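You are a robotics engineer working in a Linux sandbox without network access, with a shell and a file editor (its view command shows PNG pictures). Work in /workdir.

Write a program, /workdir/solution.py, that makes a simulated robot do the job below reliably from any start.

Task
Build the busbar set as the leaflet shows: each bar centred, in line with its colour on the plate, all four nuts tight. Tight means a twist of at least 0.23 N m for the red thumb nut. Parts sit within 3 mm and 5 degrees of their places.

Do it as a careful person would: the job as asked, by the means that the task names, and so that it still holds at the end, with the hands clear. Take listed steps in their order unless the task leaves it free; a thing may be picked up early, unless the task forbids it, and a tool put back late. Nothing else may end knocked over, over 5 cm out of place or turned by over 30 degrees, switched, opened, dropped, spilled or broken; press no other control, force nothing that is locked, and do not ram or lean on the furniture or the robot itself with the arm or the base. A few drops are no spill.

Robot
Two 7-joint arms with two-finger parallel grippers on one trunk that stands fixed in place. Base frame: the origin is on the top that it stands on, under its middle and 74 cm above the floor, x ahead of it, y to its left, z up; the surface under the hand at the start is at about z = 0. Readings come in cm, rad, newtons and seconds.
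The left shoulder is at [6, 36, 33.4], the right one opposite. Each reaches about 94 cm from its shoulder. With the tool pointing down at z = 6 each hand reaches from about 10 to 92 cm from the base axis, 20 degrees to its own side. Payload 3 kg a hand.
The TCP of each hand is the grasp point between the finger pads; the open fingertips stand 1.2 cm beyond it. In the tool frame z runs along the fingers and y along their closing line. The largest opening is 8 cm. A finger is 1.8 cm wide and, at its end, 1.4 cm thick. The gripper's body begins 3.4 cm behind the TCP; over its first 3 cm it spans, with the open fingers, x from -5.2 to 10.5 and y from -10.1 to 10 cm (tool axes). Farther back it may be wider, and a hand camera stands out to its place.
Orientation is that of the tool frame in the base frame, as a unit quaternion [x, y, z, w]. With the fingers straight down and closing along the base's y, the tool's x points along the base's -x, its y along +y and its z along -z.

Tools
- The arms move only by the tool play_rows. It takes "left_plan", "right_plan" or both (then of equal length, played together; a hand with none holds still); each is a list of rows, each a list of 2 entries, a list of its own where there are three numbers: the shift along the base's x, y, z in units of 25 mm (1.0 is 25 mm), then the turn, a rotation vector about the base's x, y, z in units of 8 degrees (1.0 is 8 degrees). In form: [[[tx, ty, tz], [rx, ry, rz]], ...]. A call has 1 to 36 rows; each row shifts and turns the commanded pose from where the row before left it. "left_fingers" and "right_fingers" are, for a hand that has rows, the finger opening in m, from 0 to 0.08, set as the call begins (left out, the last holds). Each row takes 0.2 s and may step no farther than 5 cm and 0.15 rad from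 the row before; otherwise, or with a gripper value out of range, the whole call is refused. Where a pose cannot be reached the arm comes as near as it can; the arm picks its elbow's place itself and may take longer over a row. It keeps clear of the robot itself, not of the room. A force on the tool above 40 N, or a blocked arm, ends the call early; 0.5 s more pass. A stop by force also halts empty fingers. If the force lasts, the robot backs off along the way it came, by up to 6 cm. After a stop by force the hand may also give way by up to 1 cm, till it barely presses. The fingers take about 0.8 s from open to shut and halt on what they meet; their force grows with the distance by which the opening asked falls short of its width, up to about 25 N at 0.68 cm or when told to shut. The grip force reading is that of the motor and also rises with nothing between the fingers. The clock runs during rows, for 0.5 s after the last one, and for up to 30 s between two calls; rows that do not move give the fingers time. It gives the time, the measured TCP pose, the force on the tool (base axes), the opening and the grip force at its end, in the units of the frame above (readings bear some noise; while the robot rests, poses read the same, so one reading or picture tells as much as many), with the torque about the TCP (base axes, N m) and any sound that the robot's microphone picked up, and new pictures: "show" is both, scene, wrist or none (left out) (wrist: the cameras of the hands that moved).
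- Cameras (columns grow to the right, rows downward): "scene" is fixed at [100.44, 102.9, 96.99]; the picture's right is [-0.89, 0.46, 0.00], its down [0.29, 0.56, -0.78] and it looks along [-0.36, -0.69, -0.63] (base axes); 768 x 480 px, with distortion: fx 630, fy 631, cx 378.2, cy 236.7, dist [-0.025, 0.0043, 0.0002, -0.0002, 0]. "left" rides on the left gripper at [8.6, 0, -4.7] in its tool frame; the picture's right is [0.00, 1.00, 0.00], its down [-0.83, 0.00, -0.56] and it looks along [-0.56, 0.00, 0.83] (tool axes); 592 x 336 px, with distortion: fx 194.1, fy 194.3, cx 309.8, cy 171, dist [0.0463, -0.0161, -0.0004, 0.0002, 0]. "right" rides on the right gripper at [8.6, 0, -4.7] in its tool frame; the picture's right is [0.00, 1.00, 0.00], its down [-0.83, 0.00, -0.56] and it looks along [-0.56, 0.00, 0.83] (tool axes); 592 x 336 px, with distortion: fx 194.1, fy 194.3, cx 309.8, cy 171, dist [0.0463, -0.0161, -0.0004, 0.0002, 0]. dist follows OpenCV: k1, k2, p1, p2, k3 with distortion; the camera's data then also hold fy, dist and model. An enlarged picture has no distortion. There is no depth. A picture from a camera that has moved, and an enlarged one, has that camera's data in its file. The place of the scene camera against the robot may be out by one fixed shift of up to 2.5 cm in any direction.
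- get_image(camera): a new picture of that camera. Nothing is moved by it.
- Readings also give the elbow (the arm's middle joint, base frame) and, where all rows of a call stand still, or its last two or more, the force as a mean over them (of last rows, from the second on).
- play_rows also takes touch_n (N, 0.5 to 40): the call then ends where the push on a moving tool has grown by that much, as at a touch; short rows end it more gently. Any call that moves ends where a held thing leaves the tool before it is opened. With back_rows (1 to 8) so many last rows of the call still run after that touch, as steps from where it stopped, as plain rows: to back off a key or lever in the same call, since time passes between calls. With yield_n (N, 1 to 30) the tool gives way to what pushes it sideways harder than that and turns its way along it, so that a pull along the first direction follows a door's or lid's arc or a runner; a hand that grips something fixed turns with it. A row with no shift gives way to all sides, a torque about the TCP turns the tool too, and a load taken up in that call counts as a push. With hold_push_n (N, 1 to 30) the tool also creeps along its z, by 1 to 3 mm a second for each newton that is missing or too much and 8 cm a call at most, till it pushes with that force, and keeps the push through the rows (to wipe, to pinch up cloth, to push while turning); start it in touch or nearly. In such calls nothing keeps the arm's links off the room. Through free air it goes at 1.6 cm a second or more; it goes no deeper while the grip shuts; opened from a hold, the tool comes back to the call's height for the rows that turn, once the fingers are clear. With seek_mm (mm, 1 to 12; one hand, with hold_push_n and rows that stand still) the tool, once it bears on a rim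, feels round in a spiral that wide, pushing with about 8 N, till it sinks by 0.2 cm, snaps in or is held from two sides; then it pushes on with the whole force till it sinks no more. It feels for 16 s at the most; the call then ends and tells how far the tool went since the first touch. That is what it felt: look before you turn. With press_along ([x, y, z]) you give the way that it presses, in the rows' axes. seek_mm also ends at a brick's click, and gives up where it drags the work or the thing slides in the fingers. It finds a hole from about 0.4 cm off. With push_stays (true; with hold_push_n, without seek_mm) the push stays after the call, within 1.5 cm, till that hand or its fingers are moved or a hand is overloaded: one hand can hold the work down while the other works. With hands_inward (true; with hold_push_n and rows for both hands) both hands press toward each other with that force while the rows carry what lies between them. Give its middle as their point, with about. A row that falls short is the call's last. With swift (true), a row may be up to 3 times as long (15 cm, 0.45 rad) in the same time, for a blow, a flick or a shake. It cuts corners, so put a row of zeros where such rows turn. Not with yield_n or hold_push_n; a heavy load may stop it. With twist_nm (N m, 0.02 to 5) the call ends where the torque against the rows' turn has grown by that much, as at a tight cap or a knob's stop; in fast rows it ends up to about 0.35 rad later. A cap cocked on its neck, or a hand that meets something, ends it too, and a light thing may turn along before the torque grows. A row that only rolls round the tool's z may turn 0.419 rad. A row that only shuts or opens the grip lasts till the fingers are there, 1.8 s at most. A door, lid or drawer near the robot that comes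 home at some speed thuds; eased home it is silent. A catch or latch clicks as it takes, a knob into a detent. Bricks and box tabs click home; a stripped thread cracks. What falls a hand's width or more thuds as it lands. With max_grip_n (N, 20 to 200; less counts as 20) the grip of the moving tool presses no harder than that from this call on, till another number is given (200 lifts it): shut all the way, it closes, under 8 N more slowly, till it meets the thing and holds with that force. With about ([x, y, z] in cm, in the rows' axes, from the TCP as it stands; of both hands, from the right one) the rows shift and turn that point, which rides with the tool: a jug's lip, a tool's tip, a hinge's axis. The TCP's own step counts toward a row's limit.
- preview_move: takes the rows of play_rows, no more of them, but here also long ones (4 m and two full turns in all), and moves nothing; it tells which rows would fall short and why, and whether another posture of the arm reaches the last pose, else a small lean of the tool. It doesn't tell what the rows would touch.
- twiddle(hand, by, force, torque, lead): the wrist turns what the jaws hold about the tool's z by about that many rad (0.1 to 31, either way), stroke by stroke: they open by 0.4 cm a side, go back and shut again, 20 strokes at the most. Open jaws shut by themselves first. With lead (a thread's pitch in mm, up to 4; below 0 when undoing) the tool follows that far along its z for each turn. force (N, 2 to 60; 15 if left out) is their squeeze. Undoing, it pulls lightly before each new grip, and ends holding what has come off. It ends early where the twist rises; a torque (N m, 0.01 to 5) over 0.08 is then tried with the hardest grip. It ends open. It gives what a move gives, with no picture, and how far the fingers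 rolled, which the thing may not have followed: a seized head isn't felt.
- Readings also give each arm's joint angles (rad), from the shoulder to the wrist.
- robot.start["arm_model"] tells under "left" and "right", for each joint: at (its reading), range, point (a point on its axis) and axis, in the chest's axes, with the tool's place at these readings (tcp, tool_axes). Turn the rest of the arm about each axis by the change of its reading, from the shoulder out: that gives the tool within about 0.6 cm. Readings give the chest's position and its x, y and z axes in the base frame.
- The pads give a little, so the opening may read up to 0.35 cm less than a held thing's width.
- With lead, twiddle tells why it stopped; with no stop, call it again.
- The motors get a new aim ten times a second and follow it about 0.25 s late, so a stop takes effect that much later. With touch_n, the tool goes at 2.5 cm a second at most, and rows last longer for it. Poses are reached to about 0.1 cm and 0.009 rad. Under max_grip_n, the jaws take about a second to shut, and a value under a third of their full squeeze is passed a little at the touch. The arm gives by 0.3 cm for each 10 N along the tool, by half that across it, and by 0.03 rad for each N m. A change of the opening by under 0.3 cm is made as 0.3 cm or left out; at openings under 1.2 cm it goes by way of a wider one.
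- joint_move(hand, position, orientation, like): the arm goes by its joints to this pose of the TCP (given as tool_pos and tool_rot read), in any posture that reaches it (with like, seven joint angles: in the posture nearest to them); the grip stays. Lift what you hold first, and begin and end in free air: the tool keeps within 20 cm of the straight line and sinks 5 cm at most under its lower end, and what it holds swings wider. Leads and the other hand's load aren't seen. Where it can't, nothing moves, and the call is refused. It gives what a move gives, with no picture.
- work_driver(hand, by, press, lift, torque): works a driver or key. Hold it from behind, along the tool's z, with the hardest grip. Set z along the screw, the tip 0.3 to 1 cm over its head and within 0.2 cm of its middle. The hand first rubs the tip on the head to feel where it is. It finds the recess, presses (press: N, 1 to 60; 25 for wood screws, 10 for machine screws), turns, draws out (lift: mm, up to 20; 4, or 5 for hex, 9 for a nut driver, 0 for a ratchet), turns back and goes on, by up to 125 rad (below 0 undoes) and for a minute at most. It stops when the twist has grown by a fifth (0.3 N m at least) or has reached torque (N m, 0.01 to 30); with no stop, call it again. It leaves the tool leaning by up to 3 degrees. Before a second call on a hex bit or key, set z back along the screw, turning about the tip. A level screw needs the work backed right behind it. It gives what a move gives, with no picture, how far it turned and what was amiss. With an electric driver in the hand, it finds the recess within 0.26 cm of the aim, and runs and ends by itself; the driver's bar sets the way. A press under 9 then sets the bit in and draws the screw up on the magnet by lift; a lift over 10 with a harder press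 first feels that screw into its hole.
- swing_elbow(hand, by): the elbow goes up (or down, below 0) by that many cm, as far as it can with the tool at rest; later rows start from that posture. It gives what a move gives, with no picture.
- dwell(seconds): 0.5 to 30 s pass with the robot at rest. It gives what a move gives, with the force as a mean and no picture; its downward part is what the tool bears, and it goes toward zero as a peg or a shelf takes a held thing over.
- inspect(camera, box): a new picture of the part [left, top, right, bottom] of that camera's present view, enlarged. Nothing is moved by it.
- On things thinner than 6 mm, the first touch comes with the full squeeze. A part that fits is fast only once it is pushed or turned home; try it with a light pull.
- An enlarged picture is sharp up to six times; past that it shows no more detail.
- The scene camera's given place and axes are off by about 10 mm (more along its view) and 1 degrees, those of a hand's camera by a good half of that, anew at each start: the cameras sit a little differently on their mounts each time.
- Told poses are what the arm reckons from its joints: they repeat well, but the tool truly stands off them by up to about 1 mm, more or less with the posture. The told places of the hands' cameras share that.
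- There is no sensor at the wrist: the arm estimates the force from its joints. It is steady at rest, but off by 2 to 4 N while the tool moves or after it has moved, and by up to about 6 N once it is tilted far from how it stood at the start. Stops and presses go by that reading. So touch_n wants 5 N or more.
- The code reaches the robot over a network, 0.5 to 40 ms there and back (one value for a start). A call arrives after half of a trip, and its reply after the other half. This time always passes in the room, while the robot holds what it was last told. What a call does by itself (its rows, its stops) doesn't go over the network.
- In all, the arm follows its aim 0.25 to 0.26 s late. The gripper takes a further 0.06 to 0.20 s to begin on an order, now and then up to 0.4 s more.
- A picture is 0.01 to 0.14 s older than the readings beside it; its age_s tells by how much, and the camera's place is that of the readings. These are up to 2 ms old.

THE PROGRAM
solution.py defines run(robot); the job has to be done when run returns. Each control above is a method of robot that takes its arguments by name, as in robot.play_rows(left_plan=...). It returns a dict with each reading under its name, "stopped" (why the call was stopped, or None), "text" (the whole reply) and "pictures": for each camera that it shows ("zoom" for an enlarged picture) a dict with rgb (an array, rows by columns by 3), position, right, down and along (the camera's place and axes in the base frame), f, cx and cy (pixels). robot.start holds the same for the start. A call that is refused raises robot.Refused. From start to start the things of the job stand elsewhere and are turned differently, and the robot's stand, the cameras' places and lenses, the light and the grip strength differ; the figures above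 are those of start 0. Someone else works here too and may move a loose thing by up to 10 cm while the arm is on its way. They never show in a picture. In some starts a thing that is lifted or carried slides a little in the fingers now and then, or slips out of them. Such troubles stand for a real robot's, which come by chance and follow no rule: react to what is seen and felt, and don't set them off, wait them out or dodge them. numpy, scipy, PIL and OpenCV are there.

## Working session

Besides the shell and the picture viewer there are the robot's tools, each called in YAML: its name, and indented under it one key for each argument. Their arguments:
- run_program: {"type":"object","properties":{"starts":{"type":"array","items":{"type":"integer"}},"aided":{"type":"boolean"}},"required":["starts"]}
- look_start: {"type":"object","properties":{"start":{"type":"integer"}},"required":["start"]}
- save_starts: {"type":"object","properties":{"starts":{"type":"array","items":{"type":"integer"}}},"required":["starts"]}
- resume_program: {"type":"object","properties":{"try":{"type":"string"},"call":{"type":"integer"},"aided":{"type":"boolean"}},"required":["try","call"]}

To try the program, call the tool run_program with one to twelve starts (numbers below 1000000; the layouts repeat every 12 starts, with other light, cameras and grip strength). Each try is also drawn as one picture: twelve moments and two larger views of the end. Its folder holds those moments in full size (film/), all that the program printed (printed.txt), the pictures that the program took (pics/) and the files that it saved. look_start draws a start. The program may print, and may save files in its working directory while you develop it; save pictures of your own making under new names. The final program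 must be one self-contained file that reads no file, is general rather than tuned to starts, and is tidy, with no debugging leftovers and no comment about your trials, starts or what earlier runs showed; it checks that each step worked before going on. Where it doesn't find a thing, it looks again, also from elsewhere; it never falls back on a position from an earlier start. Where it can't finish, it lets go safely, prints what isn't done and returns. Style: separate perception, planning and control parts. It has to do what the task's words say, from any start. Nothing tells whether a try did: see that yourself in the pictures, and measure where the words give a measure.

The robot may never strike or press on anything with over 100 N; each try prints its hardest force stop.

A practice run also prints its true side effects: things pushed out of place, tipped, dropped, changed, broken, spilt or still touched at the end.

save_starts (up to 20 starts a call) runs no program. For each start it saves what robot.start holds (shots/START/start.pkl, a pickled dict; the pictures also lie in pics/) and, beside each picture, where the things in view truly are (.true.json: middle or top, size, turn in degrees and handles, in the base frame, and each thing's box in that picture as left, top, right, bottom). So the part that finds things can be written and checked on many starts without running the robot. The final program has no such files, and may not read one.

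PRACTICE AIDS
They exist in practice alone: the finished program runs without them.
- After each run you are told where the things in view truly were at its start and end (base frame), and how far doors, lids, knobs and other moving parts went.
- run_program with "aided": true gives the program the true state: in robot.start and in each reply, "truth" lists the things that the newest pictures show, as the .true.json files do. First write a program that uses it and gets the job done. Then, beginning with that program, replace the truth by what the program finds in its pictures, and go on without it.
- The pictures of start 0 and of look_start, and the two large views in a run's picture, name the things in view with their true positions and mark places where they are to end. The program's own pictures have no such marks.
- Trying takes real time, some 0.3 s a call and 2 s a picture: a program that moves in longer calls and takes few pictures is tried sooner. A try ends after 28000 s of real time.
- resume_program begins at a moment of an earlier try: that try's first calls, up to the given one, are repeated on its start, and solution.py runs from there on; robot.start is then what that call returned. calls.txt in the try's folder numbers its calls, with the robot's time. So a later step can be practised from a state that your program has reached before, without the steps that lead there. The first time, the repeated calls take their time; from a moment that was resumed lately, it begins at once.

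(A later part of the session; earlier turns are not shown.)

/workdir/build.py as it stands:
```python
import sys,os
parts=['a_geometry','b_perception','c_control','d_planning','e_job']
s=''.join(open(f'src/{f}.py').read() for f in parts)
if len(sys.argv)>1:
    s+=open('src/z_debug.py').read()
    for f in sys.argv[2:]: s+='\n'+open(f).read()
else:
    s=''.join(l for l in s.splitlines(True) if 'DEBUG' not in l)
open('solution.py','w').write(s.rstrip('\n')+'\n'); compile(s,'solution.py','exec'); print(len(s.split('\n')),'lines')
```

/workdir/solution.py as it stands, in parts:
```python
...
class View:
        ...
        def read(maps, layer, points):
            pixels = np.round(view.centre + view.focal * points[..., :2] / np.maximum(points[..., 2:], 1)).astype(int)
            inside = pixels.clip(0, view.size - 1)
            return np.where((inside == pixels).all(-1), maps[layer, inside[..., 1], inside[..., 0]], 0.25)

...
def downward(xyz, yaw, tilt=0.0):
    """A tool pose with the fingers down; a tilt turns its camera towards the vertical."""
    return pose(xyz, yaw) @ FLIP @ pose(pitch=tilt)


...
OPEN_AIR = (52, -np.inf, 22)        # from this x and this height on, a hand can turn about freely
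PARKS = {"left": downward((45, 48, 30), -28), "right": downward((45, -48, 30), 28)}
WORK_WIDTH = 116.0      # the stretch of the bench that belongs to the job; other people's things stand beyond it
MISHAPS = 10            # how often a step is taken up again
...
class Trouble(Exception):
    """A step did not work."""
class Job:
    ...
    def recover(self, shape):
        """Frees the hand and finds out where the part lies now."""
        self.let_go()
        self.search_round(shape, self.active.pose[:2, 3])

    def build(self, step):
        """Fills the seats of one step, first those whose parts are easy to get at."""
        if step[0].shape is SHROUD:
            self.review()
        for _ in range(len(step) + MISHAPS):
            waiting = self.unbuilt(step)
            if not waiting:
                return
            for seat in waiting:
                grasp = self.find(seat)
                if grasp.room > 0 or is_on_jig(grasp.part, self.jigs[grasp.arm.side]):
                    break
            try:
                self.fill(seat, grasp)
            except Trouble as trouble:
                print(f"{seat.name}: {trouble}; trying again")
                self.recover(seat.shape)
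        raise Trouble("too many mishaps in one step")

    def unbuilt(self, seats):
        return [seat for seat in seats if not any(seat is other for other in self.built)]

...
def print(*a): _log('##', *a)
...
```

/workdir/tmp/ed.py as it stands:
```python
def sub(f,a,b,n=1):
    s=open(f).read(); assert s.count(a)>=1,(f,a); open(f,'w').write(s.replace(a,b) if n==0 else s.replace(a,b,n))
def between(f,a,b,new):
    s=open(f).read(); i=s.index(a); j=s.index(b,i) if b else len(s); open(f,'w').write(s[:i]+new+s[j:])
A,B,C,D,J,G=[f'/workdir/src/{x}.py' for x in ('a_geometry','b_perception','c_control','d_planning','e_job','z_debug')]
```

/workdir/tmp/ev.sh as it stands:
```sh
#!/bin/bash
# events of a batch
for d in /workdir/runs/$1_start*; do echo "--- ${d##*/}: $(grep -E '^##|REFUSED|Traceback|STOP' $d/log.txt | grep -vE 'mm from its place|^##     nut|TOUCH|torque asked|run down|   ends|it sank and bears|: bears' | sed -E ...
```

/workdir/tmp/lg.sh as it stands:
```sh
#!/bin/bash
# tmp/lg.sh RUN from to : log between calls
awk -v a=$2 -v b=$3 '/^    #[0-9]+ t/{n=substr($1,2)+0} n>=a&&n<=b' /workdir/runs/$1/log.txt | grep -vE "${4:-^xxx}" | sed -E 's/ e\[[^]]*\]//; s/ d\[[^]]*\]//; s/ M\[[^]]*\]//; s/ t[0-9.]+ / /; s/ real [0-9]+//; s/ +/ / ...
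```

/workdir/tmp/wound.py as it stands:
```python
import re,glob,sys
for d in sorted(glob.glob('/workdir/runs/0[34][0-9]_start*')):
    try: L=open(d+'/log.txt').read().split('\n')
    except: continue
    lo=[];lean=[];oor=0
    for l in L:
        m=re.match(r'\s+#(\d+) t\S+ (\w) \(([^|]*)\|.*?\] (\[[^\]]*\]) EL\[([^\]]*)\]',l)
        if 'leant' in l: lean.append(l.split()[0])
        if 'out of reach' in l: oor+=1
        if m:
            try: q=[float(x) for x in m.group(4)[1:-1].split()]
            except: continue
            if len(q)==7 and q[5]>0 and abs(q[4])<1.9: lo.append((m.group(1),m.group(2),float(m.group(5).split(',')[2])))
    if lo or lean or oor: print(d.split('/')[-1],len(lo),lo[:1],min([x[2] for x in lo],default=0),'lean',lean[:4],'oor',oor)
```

```bash
cd /workdir; tmp/ev.sh 052; for d in runs/052*; do echo "$d leant $(grep -c leant $d/log.txt) oor $(grep -c 'out of reach' $d/log.txt) unw $(grep -c 'unwind travel' $d/log.txt) $(grep ': bears' $d/log.txt | awk '{printf "%s ",$5}')"; done; sed -i 's/0\[34\]\[0-9\]_start/"+sys.argv[1]+"_start/; s/glob.glob(.\/workdir\/runs\/"/glob.glob("\/workdir\/runs\/"/; s/_start\*.))/_start*"))/' tmp/wound.py; python3 tmp/wound.py 052; python3 tmp/nuts.py 052 56 54 | cut -c1-520
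```

```text
--- 052_start54: The busbar set is built.;
--- 052_start55: #346 l (65.09,24.60,4.39) : the held thing left the tool ;shroud: the shroud has slipped out of the fingers; trying again;The busbar set is built.;
--- 052_start56: #173 r (58.49,-43.28,11.96) : the held thing left the tool ;black bar: the black bar has slipped out of the fingers; trying again;#298 l (46.96,27.59,11.53) : the held thing left the tool ;left clamp: the clamp has slipped out of the fingers; trying again;The busbar set is built.;
--- 052_start57: The busbar set is built.;
--- 052_start58: The busbar set is built.;
--- 052_start59: #208 r (42.04,-46.22,15.18) stopped : the held thing left the tool ['stopped (right hand): the held thing left the tool; the comma;barrier 2: the barrier has slipped out of the fingers; trying again;#234 r (40.78,-35.59,7.90) : the held thing left the tool ;barrier 2: the barrier has slipped out of the fingers; trying again;barrier 3: the barrier is not where it was seen; trying again;The busbar set is built.;
--- 052_start60: #69 l (60.21,7.26,12.58) : the held thing left the tool ;left support: the support has slipped out of the fingers; trying again;The busbar set is built.;
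--- 052_start61: The busbar set is built.;
runs/052_start54 leant 0 oor 0 unw 2 0.56 0.55 0.58 0.47 
runs/052_start55 leant 0 oor 0 unw 2 0.64 0.56 0.56 0.61 
runs/052_start56 leant 0 oor 0 unw 2 0.44 0.33 0.34 0.35 
runs/052_start57 leant 0 oor 0 unw 2 0.53 0.48 0.51 0.42 
runs/052_start58 leant 0 oor 1 unw 1 0.49 0.49 0.45 0.48 
runs/052_start59 leant 0 oor 0 unw 2 0.44 0.32 0.39 0.42 
runs/052_start60 leant 0 oor 0 unw 1 0.43 0.50 0.44 0.49 
runs/052_start61 leant 0 oor 0 unw 2 0.52 0.64 0.47 0.45 
052_start54 9 [('43', 'l', 45.71)] 45.71 lean [] oor 0
052_start55 10 [('192', 'r', 65.42)] 45.8 lean [] oor 0
052_start56 2 [('457', 'l', 46.7)] 46.7 lean [] oor 0
052_start57 9 [('179', 'r', 65.41)] 65.07 lean [] oor 0
052_start58 18 [('136', 'r', 64.89)] 46.81 lean [] oor 1
052_start59 9 [('61', 'l', 45.7)] 45.62 lean [] oor 0
052_start60 3 [('301', 'l', 65.1)] 65.1 lean [] oor 0
052_start61 8 [('197', 'r', 65.3)] 46.6 lean [] oor 0
052_start54 grip 38.9
   1 | -460:11/2(14) -355:7/-2(15) -250:10/5(15) -145:14/2(16) -40:10/2(13) -2:23/16(9) | -1:61/38(1) | 0:56/34(1)
   2 | -328:13/7(16) -226:12/4(12) -122:18/9(14) -92:23/22(-0) | 0:54/32(2) | 0:55/36(0)
   3 | -372:8/2(15) -267:7/-1(14) -162:2/-5(15) -57:9/3(16) -5:23/12(23) | -1:59/38(3) | 0:58/42(2)
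   4 | -411:10/-2(14) -304:6/-2(18) -199:8/-4(14) -94:11/-0(16) -84:32/32(10) | -5:50/28(20) -3:57/42(1) | 0:47/28(2)
052_start56 grip 25.9
   1 | -541:10/1(16) -434:8/1(16) -329:6/-3(16) -223:9/-0(16) -118:20/10(15) -36:22/15(21) | -17:37/22(19) -13:34/19(4) -10:32/21(3) -8:40/24(2) | -5:29/14(3) -4:29/17(1) -3:31/16(1) | -3:29/18(0) -2:38/19(1) -1:29/16(1) | -1:32/15(1) 0:57/32(0)
   2 | -270:8/-2(16) -166:12/-3(15) -113:24/10(22) | -59:37/22(24) -57:35/15(2) -54:41/21(2) -52:47/26(3) | -38:34/8(15) -33:36/14(4) -30:55/29(4) | -10:38/19(20) -7:51/23(2) | -4:29/7(2) -2:33/14(2) 0:39/18(1)
   3 | -459:8/-8(14) -354:11/1(16) -250:20/6(15) -145:9/4(15) -40:10/1(16) -3:32/24(6) | -1:47/31(2) | -1:42/18(1) -1:38/25(-1) 0:34/16(1) | 0:32/11(0) 0:46/18(0) | 0:34/14(-0) 0:40/22(-0) 0:30/9(0)
   4 | -376:-0/-11(15) -272:5/0(13) -167:9/2(16) -110:21/17(-2) | -67:36/19(11) -64:37/23(3) -61:26/9(3) -58:33/21(4) | -13:46/21(14) -11:41/24(2) -9:35/18(2) -7:43/23(2) | 0:39/19(7) 0:43/24(0) | 0:38/17(-0) 0:35/12(-1) 0:34/16(1)
```

```bash
cd /workdir; cp -r src src_v7; python3 build.py; (python3 -m pyflakes solution.py || true) 2>&1 | head; awk 'length>120{print FILENAME":"NR": "length}' solution.py; grep -nE "DEBUG|start [0-9]|run [0-9]|trial|earlier|open\(|pickle|truth" solution.py; python3 - <<'E'
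import ast,re
s=open('solution.py').read(); t=ast.parse(s)
names=[n.name for n in ast.walk(t) if isinstance(n,(ast.FunctionDef,ast.ClassDef))]
for n in t.body:
    if isinstance(n,ast.Assign):
        for tg in n.targets: names+=[x.id for x in ast.walk(tg) if isinstance(x,ast.Name)]
    if isinstance(n,(ast.Import,ast.ImportFrom)): names+=[a.asname or a.name for a in n.names]
print('unused',[n for n in names if len(re.findall(r'\b'+n+r'\b',s))<2])
E
sed -n 1,60p solution.py
```

```text
1951 lines
python3.13: No module named pyflakes
unused []
"""Builds the busbar set of the leaflet on its jig.

Parts of this file: geometry (poses and part models), perception (edge models fitted to the hand
cameras' pictures), control (arm moves), planning (seats and grasps) and the job itself.
Lengths are in cm and angles in degrees, but for twists (6-vectors), whose turn is in rad.
"""
import itertools
from collections import Counter, namedtuple

import cv2
import numpy as np
from scipy.optimize import least_squares
from scipy.spatial.transform import Rotation

# ======================================================================================
# Geometry
# ======================================================================================

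X, Y, Z = np.eye(3)


def pose(xyz=(0, 0, 0), yaw=0.0, pitch=0.0, roll=0.0):
    """A 4 x 4 pose."""
    return frame(xyz, Rotation.from_euler("ZYX", [yaw, pitch, roll], degrees=True).as_matrix())


def frame(xyz, axes):
    result = np.eye(4)
    result[:3, :3], result[:3, 3] = axes, xyz
    return result


def inverse(p):
    return frame(-p[:3, :3].T @ p[:3, 3], p[:3, :3].T)


def twist(v):
    return frame(v[:3], Rotation.from_rotvec(v[3:]).as_matrix())


def untwist(p):
    return np.r_[p[:3, 3], Rotation.from_matrix(p[:3, :3]).as_rotvec()]


def spread(xyz, degrees):
    """Six uncertainties or ranges, as a twist."""
    return np.r_[xyz, np.radians(degrees)].astype(float)


def carry(p, points):
    return np.asarray(points, float) @ p[:3, :3].T + p[:3, 3]


def raised(p, dz):
    return pose((0, 0, dz)) @ p


def backed(tool, distance):
    return tool @ pose(-distance * Z)
```

```bash
cd /workdir; sed -n 215,376p solution.py; grep "out of reach" runs/052_start58/log.txt | cut -c1-400
```

```text
# The set's measures. Heights on the jig count from the top of its plate.
PLATE_HEIGHT = 1.3
PITCH = 3.4
LANES = (np.arange(4) - 1.5) * PITCH
STUD_X, STUD_Y, STUD_TOP = 7.5, 8.5, 6.65
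STUDS = [(a * STUD_X, b * STUD_Y) for b in (-1, 1) for a in (-1, 1)]
PATCH_Y = -14.0
BAR_COLOURS = ("red", "yellow", "blue", "black")
BAR_SEAT, BARRIER_SEAT, CLAMP_SEAT, SHROUD_SEAT, NUT_SEAT = 1.8, 0.5, 3.0, 5.0, 5.4
THREAD_TOP, THREAD_PITCH, RIBS = 6.1, 0.125, 12
RACK_SEAT = 0.8
FINGERTIP = 1.2
TABLE = box_between((-100, -100, -10), (100, 100, 0))


def jig_shape():
    jig = Shape("jig", (22.6, 33.0, 0))
    jig.rectangle(np.zeros(3), 9.6, 14.9, spacing=0.7)
    jig.rectangle(-0.7 * Z, 11.3, 16.5, weight=0.3, spacing=1.4)
    jig.solids.append(box_between((-9.6, -14.9, -1.3), (9.6, 14.9, 0)))
    for x in LANES:
        for y, half_x, half_y in ((PATCH_Y, 1.2, 0.9), (13.95, 0.8, 0.95)):
            jig.rectangle(np.array([x, y, 0]), half_x, half_y)
            jig.colour("mark", (x - half_x, y - half_y, 0), (x + half_x, y + half_y, 0))
    for y in (-5, 5):
        jig.block((-4.5, y - 0.6, 0), (4.5, y + 0.6, 1.4), (0.6, 0.6, 0), spacing=0.6)
        jig.colour("black", (-4.5, y - 0.6, 1.4), (4.5, y + 0.6, 1.4))
    for x, y in STUDS:
        jig.posts += [(x, y, 0.385, 0.4, 5.0), (x, y, 0.396, 5.4, 6.4)]
        jig.ring(np.array([x, y, STUD_TOP]), 0.3, weight=0.5, count=10)
        jig.solids.append(box_between((x - 0.3, y - 0.3, 0), (x + 0.3, y + 0.3, STUD_TOP)))
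    jig.bulk = jig.solids + [box_between((-11.3, -16.5, -1.3), (11.3, 16.5, -0.7))]
    return jig


def beam_shape(name, height, colour, slots_up):
    """A support or a clamp: a beam with a hole at each end and four slots across it."""
    beam = Shape(name, (17.6, 2.8, height))
    beam.block((-8.8, -1.4, 0), (8.8, 1.4, height), (1, 2, 1))
    beam.colour(colour, (-8.8, -1.4, 0), (8.8, 1.4, height))
    up, mouth = (Z, height) if slots_up else (-Z, 0.0)
    for side in (-1, 1):
        beam.ring(np.array([side * STUD_X, 0, height]), 0.455, weight=2)
        beam.ring(np.array([side * STUD_X, 0, 0]), 0.455, -Z, weight=2)
        for x in LANES:
            beam.slots += [np.r_[x, side * y, mouth, up] for y in (0.25, 0.65, 1.05)]
            beam.slots += [np.r_[x, side * 1.4, mouth - depth * up[2], side * Y] for depth in (0.25, 0.55)]
            lip = np.array([x + side * 0.29, 0, mouth]) - 0.1 * up
            beam.line(lip - 1.4 * Y, lip + 1.4 * Y, up - side * X, -side * X, weight=0.5)
            for wall in (-1, 1):
                lip = np.array([x + side * 0.29, wall * 1.4, mouth])
                beam.line(lip - 0.1 * up, lip - 0.8 * up, wall * Y, weight=0.5)
    return beam


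def bar_shape(colour):
    bar = Shape(colour + " bar", (26.0, 0.5, 2.0))
    bar.block((-13, -0.255, 0), (13, 0.255, 2.0), (1, 2, 1))
    for name, start, end in ((colour, -6.75, 6.75), ("copper", -13, -6.75), ("copper", 6.75, 13)):
        bar.colour(name, (start, -0.255, 0), (end, 0.255, 2.0))
    for x, side in itertools.product((-6.75, 6.75), (-1, 1)):
        bar.line((x, -0.2, 1 + side), (x, 0.2, 1 + side), side * Z, weight=5)
        bar.line((x, side * 0.255, 0), (x, side * 0.255, 2), side * Y, weight=2)
    return bar


def barrier_shape():
    barrier = Shape("barrier", (13.2, 0.3, 4.5))
    barrier.block((-6.6, -0.155, 0), (6.6, 0.155, 4.5), (1, 3, 1), spacing=0.3)
    barrier.colour("green", (-6.6, -0.155, 0), (6.6, 0.155, 4.5))
    return barrier


def shroud_shape():
    shroud = Shape("shroud", (20.4, 17.6, 2.4))
    shroud.rectangle(0.38 * Z, 10.2, 8.8, weight=0.2, spacing=1.0)
    shroud.solids.append(box_between((-3, -0.8, 0.4), (3, 0.8, 2.2)))
    shroud.bulk = shroud.solids + [box_between((-10.2, -8.8, 0), (10.2, 8.8, 0.4))]
    shroud.colour("yellow", (-2.8, -0.6, 2.4), (2.8, 0.6, 2.4))
    for side in (-1, 1):
        shroud.rectangle(np.array([0, side * 7.2, 0.43]), 4.5, 1.0)
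        shroud.colour("yellow", (-4.5, side * 6.2, 0.43), (4.5, side * 8.2, 0.43))
        shroud.line((-2.7, side * 0.8, 2.2), (2.7, side * 0.8, 2.2), Z + side * Y, weight=0.7)
        shroud.line((side * 3, -0.6, 2.2), (side * 3, 0.6, 2.2), Z + side * X, weight=0.7)
        for end in (-1, 1):
            shroud.ring(np.array([end * STUD_Y, side * STUD_X, 0.38]), 0.5, weight=0.2, count=12)
    return shroud


def boss_shape(name="boss"):
    """The plain boss on which a nut stands."""
    boss = Shape(name, (2.9, 2.9, 1.6))
    boss.ring(0 * Z, 0.89, -Z, weight=0.6, count=36)
    boss.solids.append(box_between((-0.7, -0.7, 0), (0.7, 0.7, 0.5)))
    return boss


def nut_shape():
    """A ribbed knob with a brass insert, on its boss."""
    nut = boss_shape("nut")
    for face, knob, normal in ((1.6, 1.6, Z), (0.0, 0.36, -Z)):
        nut.ring(face * Z + 0.04 * normal, 0.425, normal, count=24)
        nut.ring(face * Z + 0.04 * normal, 0.555, normal, count=24)
        nut.ring(knob * Z, 1.38, normal, weight=0.4, count=36, wall=True)
    nut.solids.append(box_between((-1.0, -1.0, 0.36), (1.0, 1.0, 1.6)))
    for out, across in ((X, Y), (-X, Y), (Y, X), (-Y, X)):
        nut.colour("red", 0.65 * out - 0.6 * across + 0.36 * Z, 1.3 * out + 0.6 * across + 1.6 * Z)
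    return nut


def leaflet_shape():
    """The leaflet's board, which leans back towards +y, with its ruled lines."""
    leaflet = Shape("leaflet", (41.6, 0, 0))
    board = pose(roll=60.5)
    lines = [((-20.8, y), (20.8, y)) for y in (0.7, 10.15, 18.8, 27.3)]
    lines += [((x, 0.7), (x, 27.3)) for x in (-20.8, 0, 20.8)]
    lines += [((x, 1.7), (x, 8.65)) for x in (5.05, 15.05)] + [((5.05, y), (15.05, y)) for y in (1.7, 8.65)]
    for a, b in lines:
        leaflet.line(carry(board, (*a, 0)), carry(board, (*b, 0)), board[:3, 2], spacing=1.0,
                     weight=3 if 5 < a[0] < 16 else 1)
    leaflet.solids = leaflet.bulk = [Box(board @ pose((0, 16, -3)), np.array([20.8, 16, 3]))]
    return leaflet


def rack_shape():
    """The rack in which the bars and barriers stand; they run along its x."""
    rack = Shape("rack", (13.0, 30.0, 1.6))
    rack.block((-6.5, -15, 0), (6.5, 15, RACK_SEAT))
    for x in (-5, 5):
        rack.block((x - 0.8, -15, 0), (x + 0.8, 15, 1.6))
    rack.bulk = rack.solids
    return rack


def column_shape():
    """The foot of an arm, with the room that the robot keeps round it."""
    column = Shape("column", (24.0, 24.0, 45.0))
    column.bulk = [Box(pose(22.5 * Z, yaw), np.array([12.0, 5.0, 22.5])) for yaw in (0, 45, 90, 135)]
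    return column


JIG, LEAFLET, RACK, COLUMN = jig_shape(), leaflet_shape(), rack_shape(), column_shape()
SUPPORT = beam_shape("support", 2.6, "brown", True)
CLAMP = beam_shape("clamp", 2.0, "grey", False)
BARS = {colour: bar_shape(colour) for colour in BAR_COLOURS}
BARRIER, SHROUD, NUT, BOSS = barrier_shape(), shroud_shape(), nut_shape(), boss_shape()


def finger_boxes(opening):
    """The two fingers in the tool's frame: the tip of each, and its thicker root."""
    inner = opening / 2
    return [box_between((-half_x, side * (inner + near), top), (half_x, side * (inner + far), end))
            for side in (-1, 1)
            for half_x, near, far, top, end in ((0.95, 0.0, 1.45, -0.7, FINGERTIP), (1.1, 0.3, 2.7, -5.0, -0.7))]


def hand_boxes(opening):
    """The fingers, the rail that they run on, and the wrist with its camera."""
    return finger_boxes(opening) + [box_between((-2.8, -10.3, -12), (2.8, 10.3, -3.5)),
                                    box_between((-5.3, -2.4, -12), (11.0, 2.4, -4.2))]

# ======================================================================================
    #250 t417.3 l (30.09,-29.91,16.09|-114.19,13.96,0.00) w8.01 F[ 0.3 -1.8  1.3] M[0.16 0.13 0.13] q0.9,0.6,-0.6  ['left hand out of reach, approached as far as the arm can: row 25 (row 25: the arm would meet the other arm; short by 1.3 cm and 0.0 rad)']
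```

```bash
cd /workdir; tmp/lg.sh 052_start58 243 300 'TRUTH|make_room|hold ' | sed -E "s/out of reach, approached as.*/OOR/; s/ F\[[^]]*\]//" | cut -c1-150 | head -50; grep "fit clamp" runs/052_start58/log.txt | head -8 | cut -c1-100; grep "TRUTH grey" runs/052_start58/log.txt | head -4
```

```text
 #243 r (41.42,-10.88,9.36|81.73,-0.50,-0.13) w1.32 q0.2,0.4,-0.2 
 > confirm call 243 barrier 2
 > measure call 243 barrier 2
 #244 r (41.89,-8.01,16.00|-9.04,14.16,-0.20) w8.01 q0.2,0.4,0.2 
 view 69 right f185 measure
 fit jig (41.85,-8.03,1.31|-8.56,-0.01,-0.05) q0.86 c0.66 s0.59
 view 70 right f972 measure
 view 71 right f958 measure
 fit barrier (41.89,-7.94,1.78|81.55,-0.03,-0.18) q0.84 c0.93 s1.00
## ends [0.14 0.04] 0.84 0.93
 fit barrier (41.94,-7.91,1.78|81.56,0.05,-5.19) q0.52 c1.00 s1.00
## ends [ 0.42 -0.16] 0.52 1.0
 fit barrier (41.61,-7.94,1.72|81.50,0.06,4.86) q0.66 c0.80 s1.00
## ends [ 0.84 -0.74] 0.66 0.8
 offset (0.09,-0.02,-0.03|0.11,-0.08,-0.17)
## barrier 2: 1.0 mm from its place
===== fill call 247 barrier 3 left (25.36,-34.16,0.76|-114.60,-0.13,-0.14) hold[-4.5 0. 4.65] open1.60 room0.30
 > approach call 247 left (25.36,-34.16,0.76|-114.60,-0.13,-0.14) hold[-4.5 0. 4.65] open1.60 room0.30
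 #248 r (45.02,-48.04,29.96|28.13,0.25,0.42) w8.01 q-0.1,-0.2,-0.1 
 > unwind park
 #249 r (45.01,-48.03,29.95|28.13,0.28,0.31) w8.01 q-0.3,-0.0,0.0 
 #250 l (30.09,-29.91,16.09|-114.19,13.96,0.00) w8.01 q0.9,0.6,-0.6 ['left hand OOR
 view 72 left f185 follow
 fit barrier (25.28,-34.22,0.78|65.43,0.10,0.04) q0.95 c0.99 s1.00
 fit barrier (25.28,-34.22,0.78|65.43,0.10,0.03) q0.96 c0.99 s1.00
 fit barrier (26.62,-31.80,0.84|62.92,0.05,0.00) q0.54 c0.91 s1.00
 #252 l (27.20,-30.11,15.95|-114.75,0.06,-0.10) w1.65 q0.7,0.7,-0.5 
 #253 l (27.14,-30.11,7.38|-114.65,-0.25,-0.03) w1.65 [ 0.77 0.9 0.6 1.57 -0.61 0.86 -0.41] EL[23.58, 12.49, 47.8] 
 view 73 left f275 aim
 fit barrier (25.33,-34.14,0.83|-114.48,0.09,-0.05) q0.92 c1.00 s1.00
 > take call 254 left (25.33,-34.14,0.83|-114.48,0.09,-0.05) hold[-4.5 0. 4.65] open1.60 room0.30
 #255 l (27.25,-30.04,7.39|-114.24,0.12,-0.19) w1.65 [ 0.77 0.9 0.6 1.57 -0.61 0.87 -0.4 ] EL[23.59, 12.5, 47.7] 
 #256 l (27.14,-30.01,5.54|-114.34,0.12,-0.19) w1.65 [ 0.78 0.93 0.58 1.56 -0.62 0.85 -0.39] EL[23.69, 12.01, 46.81] 
 #257 l (27.15,-30.02,5.54|-114.34,0.12,-0.19) w0.22 [ 0.78 0.93 0.58 1.56 -0.62 0.85 -0.39] EL[23.69, 12.01, 46.81] 
 #258 l (27.24,-30.09,7.95|-114.24,0.12,-0.19) w0.22 [ 0.77 0.89 0.6 1.57 -0.6 0.88 -0.4 ] EL[23.52, 12.61, 48.0] 
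 > insert call 258 barrier 3
 #259 l (45.78,-4.04,14.77|-98.60,-0.05,0.41) w0.22 q0.1,0.7,-0.4 
 > look_at_held call 259
 view 74 left f185 look_at_held
 fit barrier (45.12,-8.50,10.24|-98.72,-1.23,0.52) q0.92 c1.00 s0.54
 fit barrier (45.12,-8.52,10.06|-98.66,-0.23,0.47) q0.93 c1.00 s0.55
 #261 l (45.89,-4.14,9.22|-98.76,0.39,-0.27) w0.22 q0.2,0.6,-0.5 
 > align call 261 
 > look_at_held call 261
 view 75 left f185 look_at_held
 fit barrier (45.18,-8.77,4.04|-98.58,2.23,-0.40) q0.83 c1.00 s0.59
 fit barrier (45.19,-8.59,4.50|-98.70,0.19,-0.28) q0.94 c1.00 s0.55
 fit jig (41.85,-8.06,1.29|-8.47,-0.05,-0.00) q0.75 c0.71 s0.45
 #263 l (45.93,-4.12,6.48|-98.76,0.30,-0.35) w0.22 q0.2,0.5,-0.6 
 > release call 263
      fit clamp (47.97,25.69,-0.01|78.17,0.05,0.04) q0.93 c1.70 s1.00 e[0.04 0.02 0.06] d[-0.02 -0.0
      fit clamp (37.94,23.69,-0.02|81.61,0.04,0.04) q0.90 c1.42 s0.63 e[0.05 0.05 0.08] d[ 0.02  0.0
      fit clamp (38.57,27.78,0.04|81.58,-0.14,0.12) q0.55 c1.10 s0.65 e[0.07 0.05 0.08] d[ 0.06 -0.1
      fit clamp (48.44,27.89,0.02|78.19,0.02,0.01) q0.59 c1.47 s1.00 e[0.05 0.03 0.07] d[-0.22  0.04
      fit clamp (47.43,23.04,0.03|78.15,-0.06,0.05) q0.54 c1.44 s1.00 e[0.05 0.03 0.08] d[ 0.12 -0.0
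      fit clamp (48.00,25.71,-0.03|78.15,0.00,0.01) q0.98 c1.29 s1.00 e[0.02 0.03 0.05] d[-0.    0.0
      fit clamp (37.97,23.71,-0.01|81.56,-0.01,-0.00) q1.00 c1.70 s1.00 e[0.03 0.02 0.06] d[ 0.05  0
      fit clamp (48.66,28.87,-0.01|78.02,0.02,0.01) q0.64 c1.06 s1.00 e[0.04 0.04 0.08] d[-0.04  0.0
        TRUTH grey clamp (47.9, 25.7, 1.0) 168.0 0
        TRUTH grey clamp (37.9, 23.7, 1.0) 172.0 0
        TRUTH grey clamp (37.8, 23.8, 3.5) 172.0 0
        TRUTH grey clamp (40.7, -16.4, 11.0) 82.0 1
```

```bash
cd /workdir/tmp; python3 - <<'E'
from ed import *
sub(D,'''PARKS = {"left": downward((45, 48, 30), -28), "right": downward((45, -48, 30), 28)}''','''PARKS = {"left": downward((50, 51, 30), -26), "right": downward((50, -51, 30), 26)}''')
import numpy as np; print(np.degrees(np.arctan2(15,44))-45)
E
cd ..; cat build.py; python3 build.py; sed -n 370,384p solution.py; sed -n '/^def find_jig/,/^# Control/p' solution.py
```

```text
-26.17528998175993
import sys,os
parts=['a_geometry','b_perception','c_control','d_planning','e_job']
s=''.join(open(f'src/{f}.py').read() for f in parts)
if len(sys.argv)>1:
    s+=open('src/z_debug.py').read()
    for f in sys.argv[2:]: s+='\n'+open(f).read()
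else:
    s=''.join(l for l in s.splitlines(True) if 'DEBUG' not in l)
open('solution.py','w').write(s.rstrip('\n')+'\n'); compile(s,'solution.py','exec'); print(len(s.split('\n')),'lines')
1951 lines

def hand_boxes(opening):
    """The fingers, the rail that they run on, and the wrist with its camera."""
    return finger_boxes(opening) + [box_between((-2.8, -10.3, -12), (2.8, 10.3, -3.5)),
                                    box_between((-5.3, -2.4, -12), (11.0, 2.4, -4.2))]

# ======================================================================================
# Perception
# ======================================================================================

# What a fit gave: the pose, the share of the visible edges that the picture bears out, the share of
# the coloured faces that have their colour, how much of the part was in view, and the pose's error.
Fit = namedtuple("Fit", "pose quality colour seen error")

DIRECTIONS = 8
def find_jig(view, middle):
    """The jig in a picture of a camera that is not yet calibrated; its plain patches are towards -y."""
    doubt = spread((2, 2, 1), (2, 2, 10))
    fits = []
    for p in coloured_places(view, JIG, pose(PLATE_HEIGHT * Z), np.asarray(middle, float), 25, 3):
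        p = search(view, JIG, p, spread((2, 2, 0.9), (0, 0, 4)), spread((0.4, 0.4, 0.45), (1, 1, 2)))
        fits += [refine([view], JIG, p @ pose(yaw=yaw), doubt, reaches=(5, 4, 3, 2, 2)) for yaw in (0, 180)]
    return max(fits, key=merit, default=None)


def find_leaflet(view, jig):
    """The leaflet, which stands behind the jig."""
    p = search(view, LEAFLET, jig @ pose((-18, 0, -PLATE_HEIGHT), 90), spread((16, 7, 0), (0, 0, 16)),
               spread((0.7, 0.7, 0.7), (2, 2, 2)))
    return refine([view], LEAFLET, p, spread((2, 2, 0.2), (1, 0.3, 5)))


def plate_balance(view, jig):
    """Gains for the three channels that make the jig's plate grey."""
    spots = [(x, y, 0) for x in np.linspace(-8, 8, 9) for y in (-11.5, -2.5, 0, 2.5, 11.5)]
    pixels = view.project(carry(jig, spots))[0]
    colours = view.sample(pixels[view.contains(pixels)][None])[0]
    colours = colours[np.argsort(colours.sum(1))[:max(5, len(colours) * 2 // 3)]]
    return 1 / np.median(colours / colours.mean(1, keepdims=True), axis=0)


def lane_colours(view, jig):
    """The colours of the plate's patches, lane by lane."""
    offsets = np.array([(x, y, 0) for x in (-0.6, 0, 0.6) for y in (-0.4, 0, 0.4)])
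    share = {(colour, x): view.colour_share([colour] * len(offsets), carry(jig, offsets + (x, PATCH_Y, 0)))
             for colour in BAR_COLOURS for x in LANES}
    return max(itertools.permutations(BAR_COLOURS), key=lambda order: sum(share[k] for k in zip(order, LANES)))


def rib_angle(view, nut):
    """How far a nut's ribs are turned against the x axis of its pose, within the pitch of the ribs."""
    angles, radii = np.meshgrid(np.radians(np.arange(0, 360, 1.5)), np.linspace(1.25, 1.55, 17))
    rim = np.dstack([radii * np.cos(angles), radii * np.sin(angles), np.full(radii.shape, NUT.size[2])])
    colours = view.sample(view.project(carry(nut, rim))[0])
    on_nut = np.exp(-(np.linalg.norm(colours - colours[0], axis=2) / 35) ** 2)
    return np.degrees(np.angle((on_nut * np.exp(1j * RIBS * angles)).sum())) / RIBS


def solve_mount(sightings, jig):
    """The camera's true place against its told one, and the jig's pose.

    sightings: pairs of the camera's told pose and the jig's pose in the camera's frame.
    """
    def unpack(x):
        return twist(x[:6]), pose((x[6], x[7], PLATE_HEIGHT), x[8], x[9], x[10])

    def misses(x):
        mount, where = unpack(x)
        each = [untwist(inverse(where) @ told @ mount @ seen) / spread([0.03] * 3, [0.1] * 3)
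                for told, seen in sightings]
        return np.concatenate(each + [x[:6] / spread([0.6] * 3, [1.0] * 3), x[9:] / 0.1])

    solved = least_squares(misses, np.r_[np.zeros(6), jig[:2, 3], heading(jig), 0, 0], loss="soft_l1")
    return (*unpack(solved.x), float(np.sqrt(np.mean(solved.fun ** 2))))


# ======================================================================================
# Control
```

```bash
cd /workdir/tmp; python3 - <<'E'
from ed import *
s=open(A).read().rstrip('\n')+'\n'; open(A,'w').write(s)
s='\n\n'+open(B).read().lstrip('\n'); open(B,'w').write(s)
sub(J,'''        for _ in range(len(step) + MISHAPS):
            waiting = self.unbuilt(step)
            if not waiting:
                return
            for seat in waiting:
''','''        mishaps = 0
        while self.unbuilt(step):
            if mishaps > MISHAPS:
                raise Trouble("too many mishaps in one step")
            for seat in self.unbuilt(step):
''')
sub(J,'''                print(f"{seat.name}: {trouble}; trying again")
                self.recover(seat.shape)
        raise Trouble("too many mishaps in one step")
''','''                print(f"{seat.name}: {trouble}")
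                mishaps += 1
                self.recover(seat.shape)
''')
E
cd ..; python3 build.py; grep -n -B3 "^# =====" solution.py | grep -vE "# (====|Geo|Per|Con|Pla|The job)" | cut -c1-60; sed -n '/    def build/,/def unbuilt/p' solution.py; cp solution.py final_v1.py
```

```text
1952 lines
12-from scipy.optimize import least_squares
13-from scipy.spatial.transform import Rotation
14-
--
374-                                    box_between((-5.3, -
375-
376-
--
869-    return (*unpack(solved.x), float(np.sqrt(np.mean(sol
870-
871-
--
1102-        return view
1103-
1104-
--
1385-    return views
1386-
1387-
    def build(self, step):
        """Fills the seats of one step, first those whose parts are easy to get at."""
        if step[0].shape is SHROUD:
            self.review()
        mishaps = 0
        while self.unbuilt(step):
            if mishaps > MISHAPS:
                raise Trouble("too many mishaps in one step")
            for seat in self.unbuilt(step):
                grasp = self.find(seat)
                if grasp.room > 0 or is_on_jig(grasp.part, self.jigs[grasp.arm.side]):
                    break
            try:
                self.fill(seat, grasp)
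            except Trouble as trouble:
                print(f"{seat.name}: {trouble}")
                mishaps += 1
                self.recover(seat.shape)

    def unbuilt(self, seats):
```

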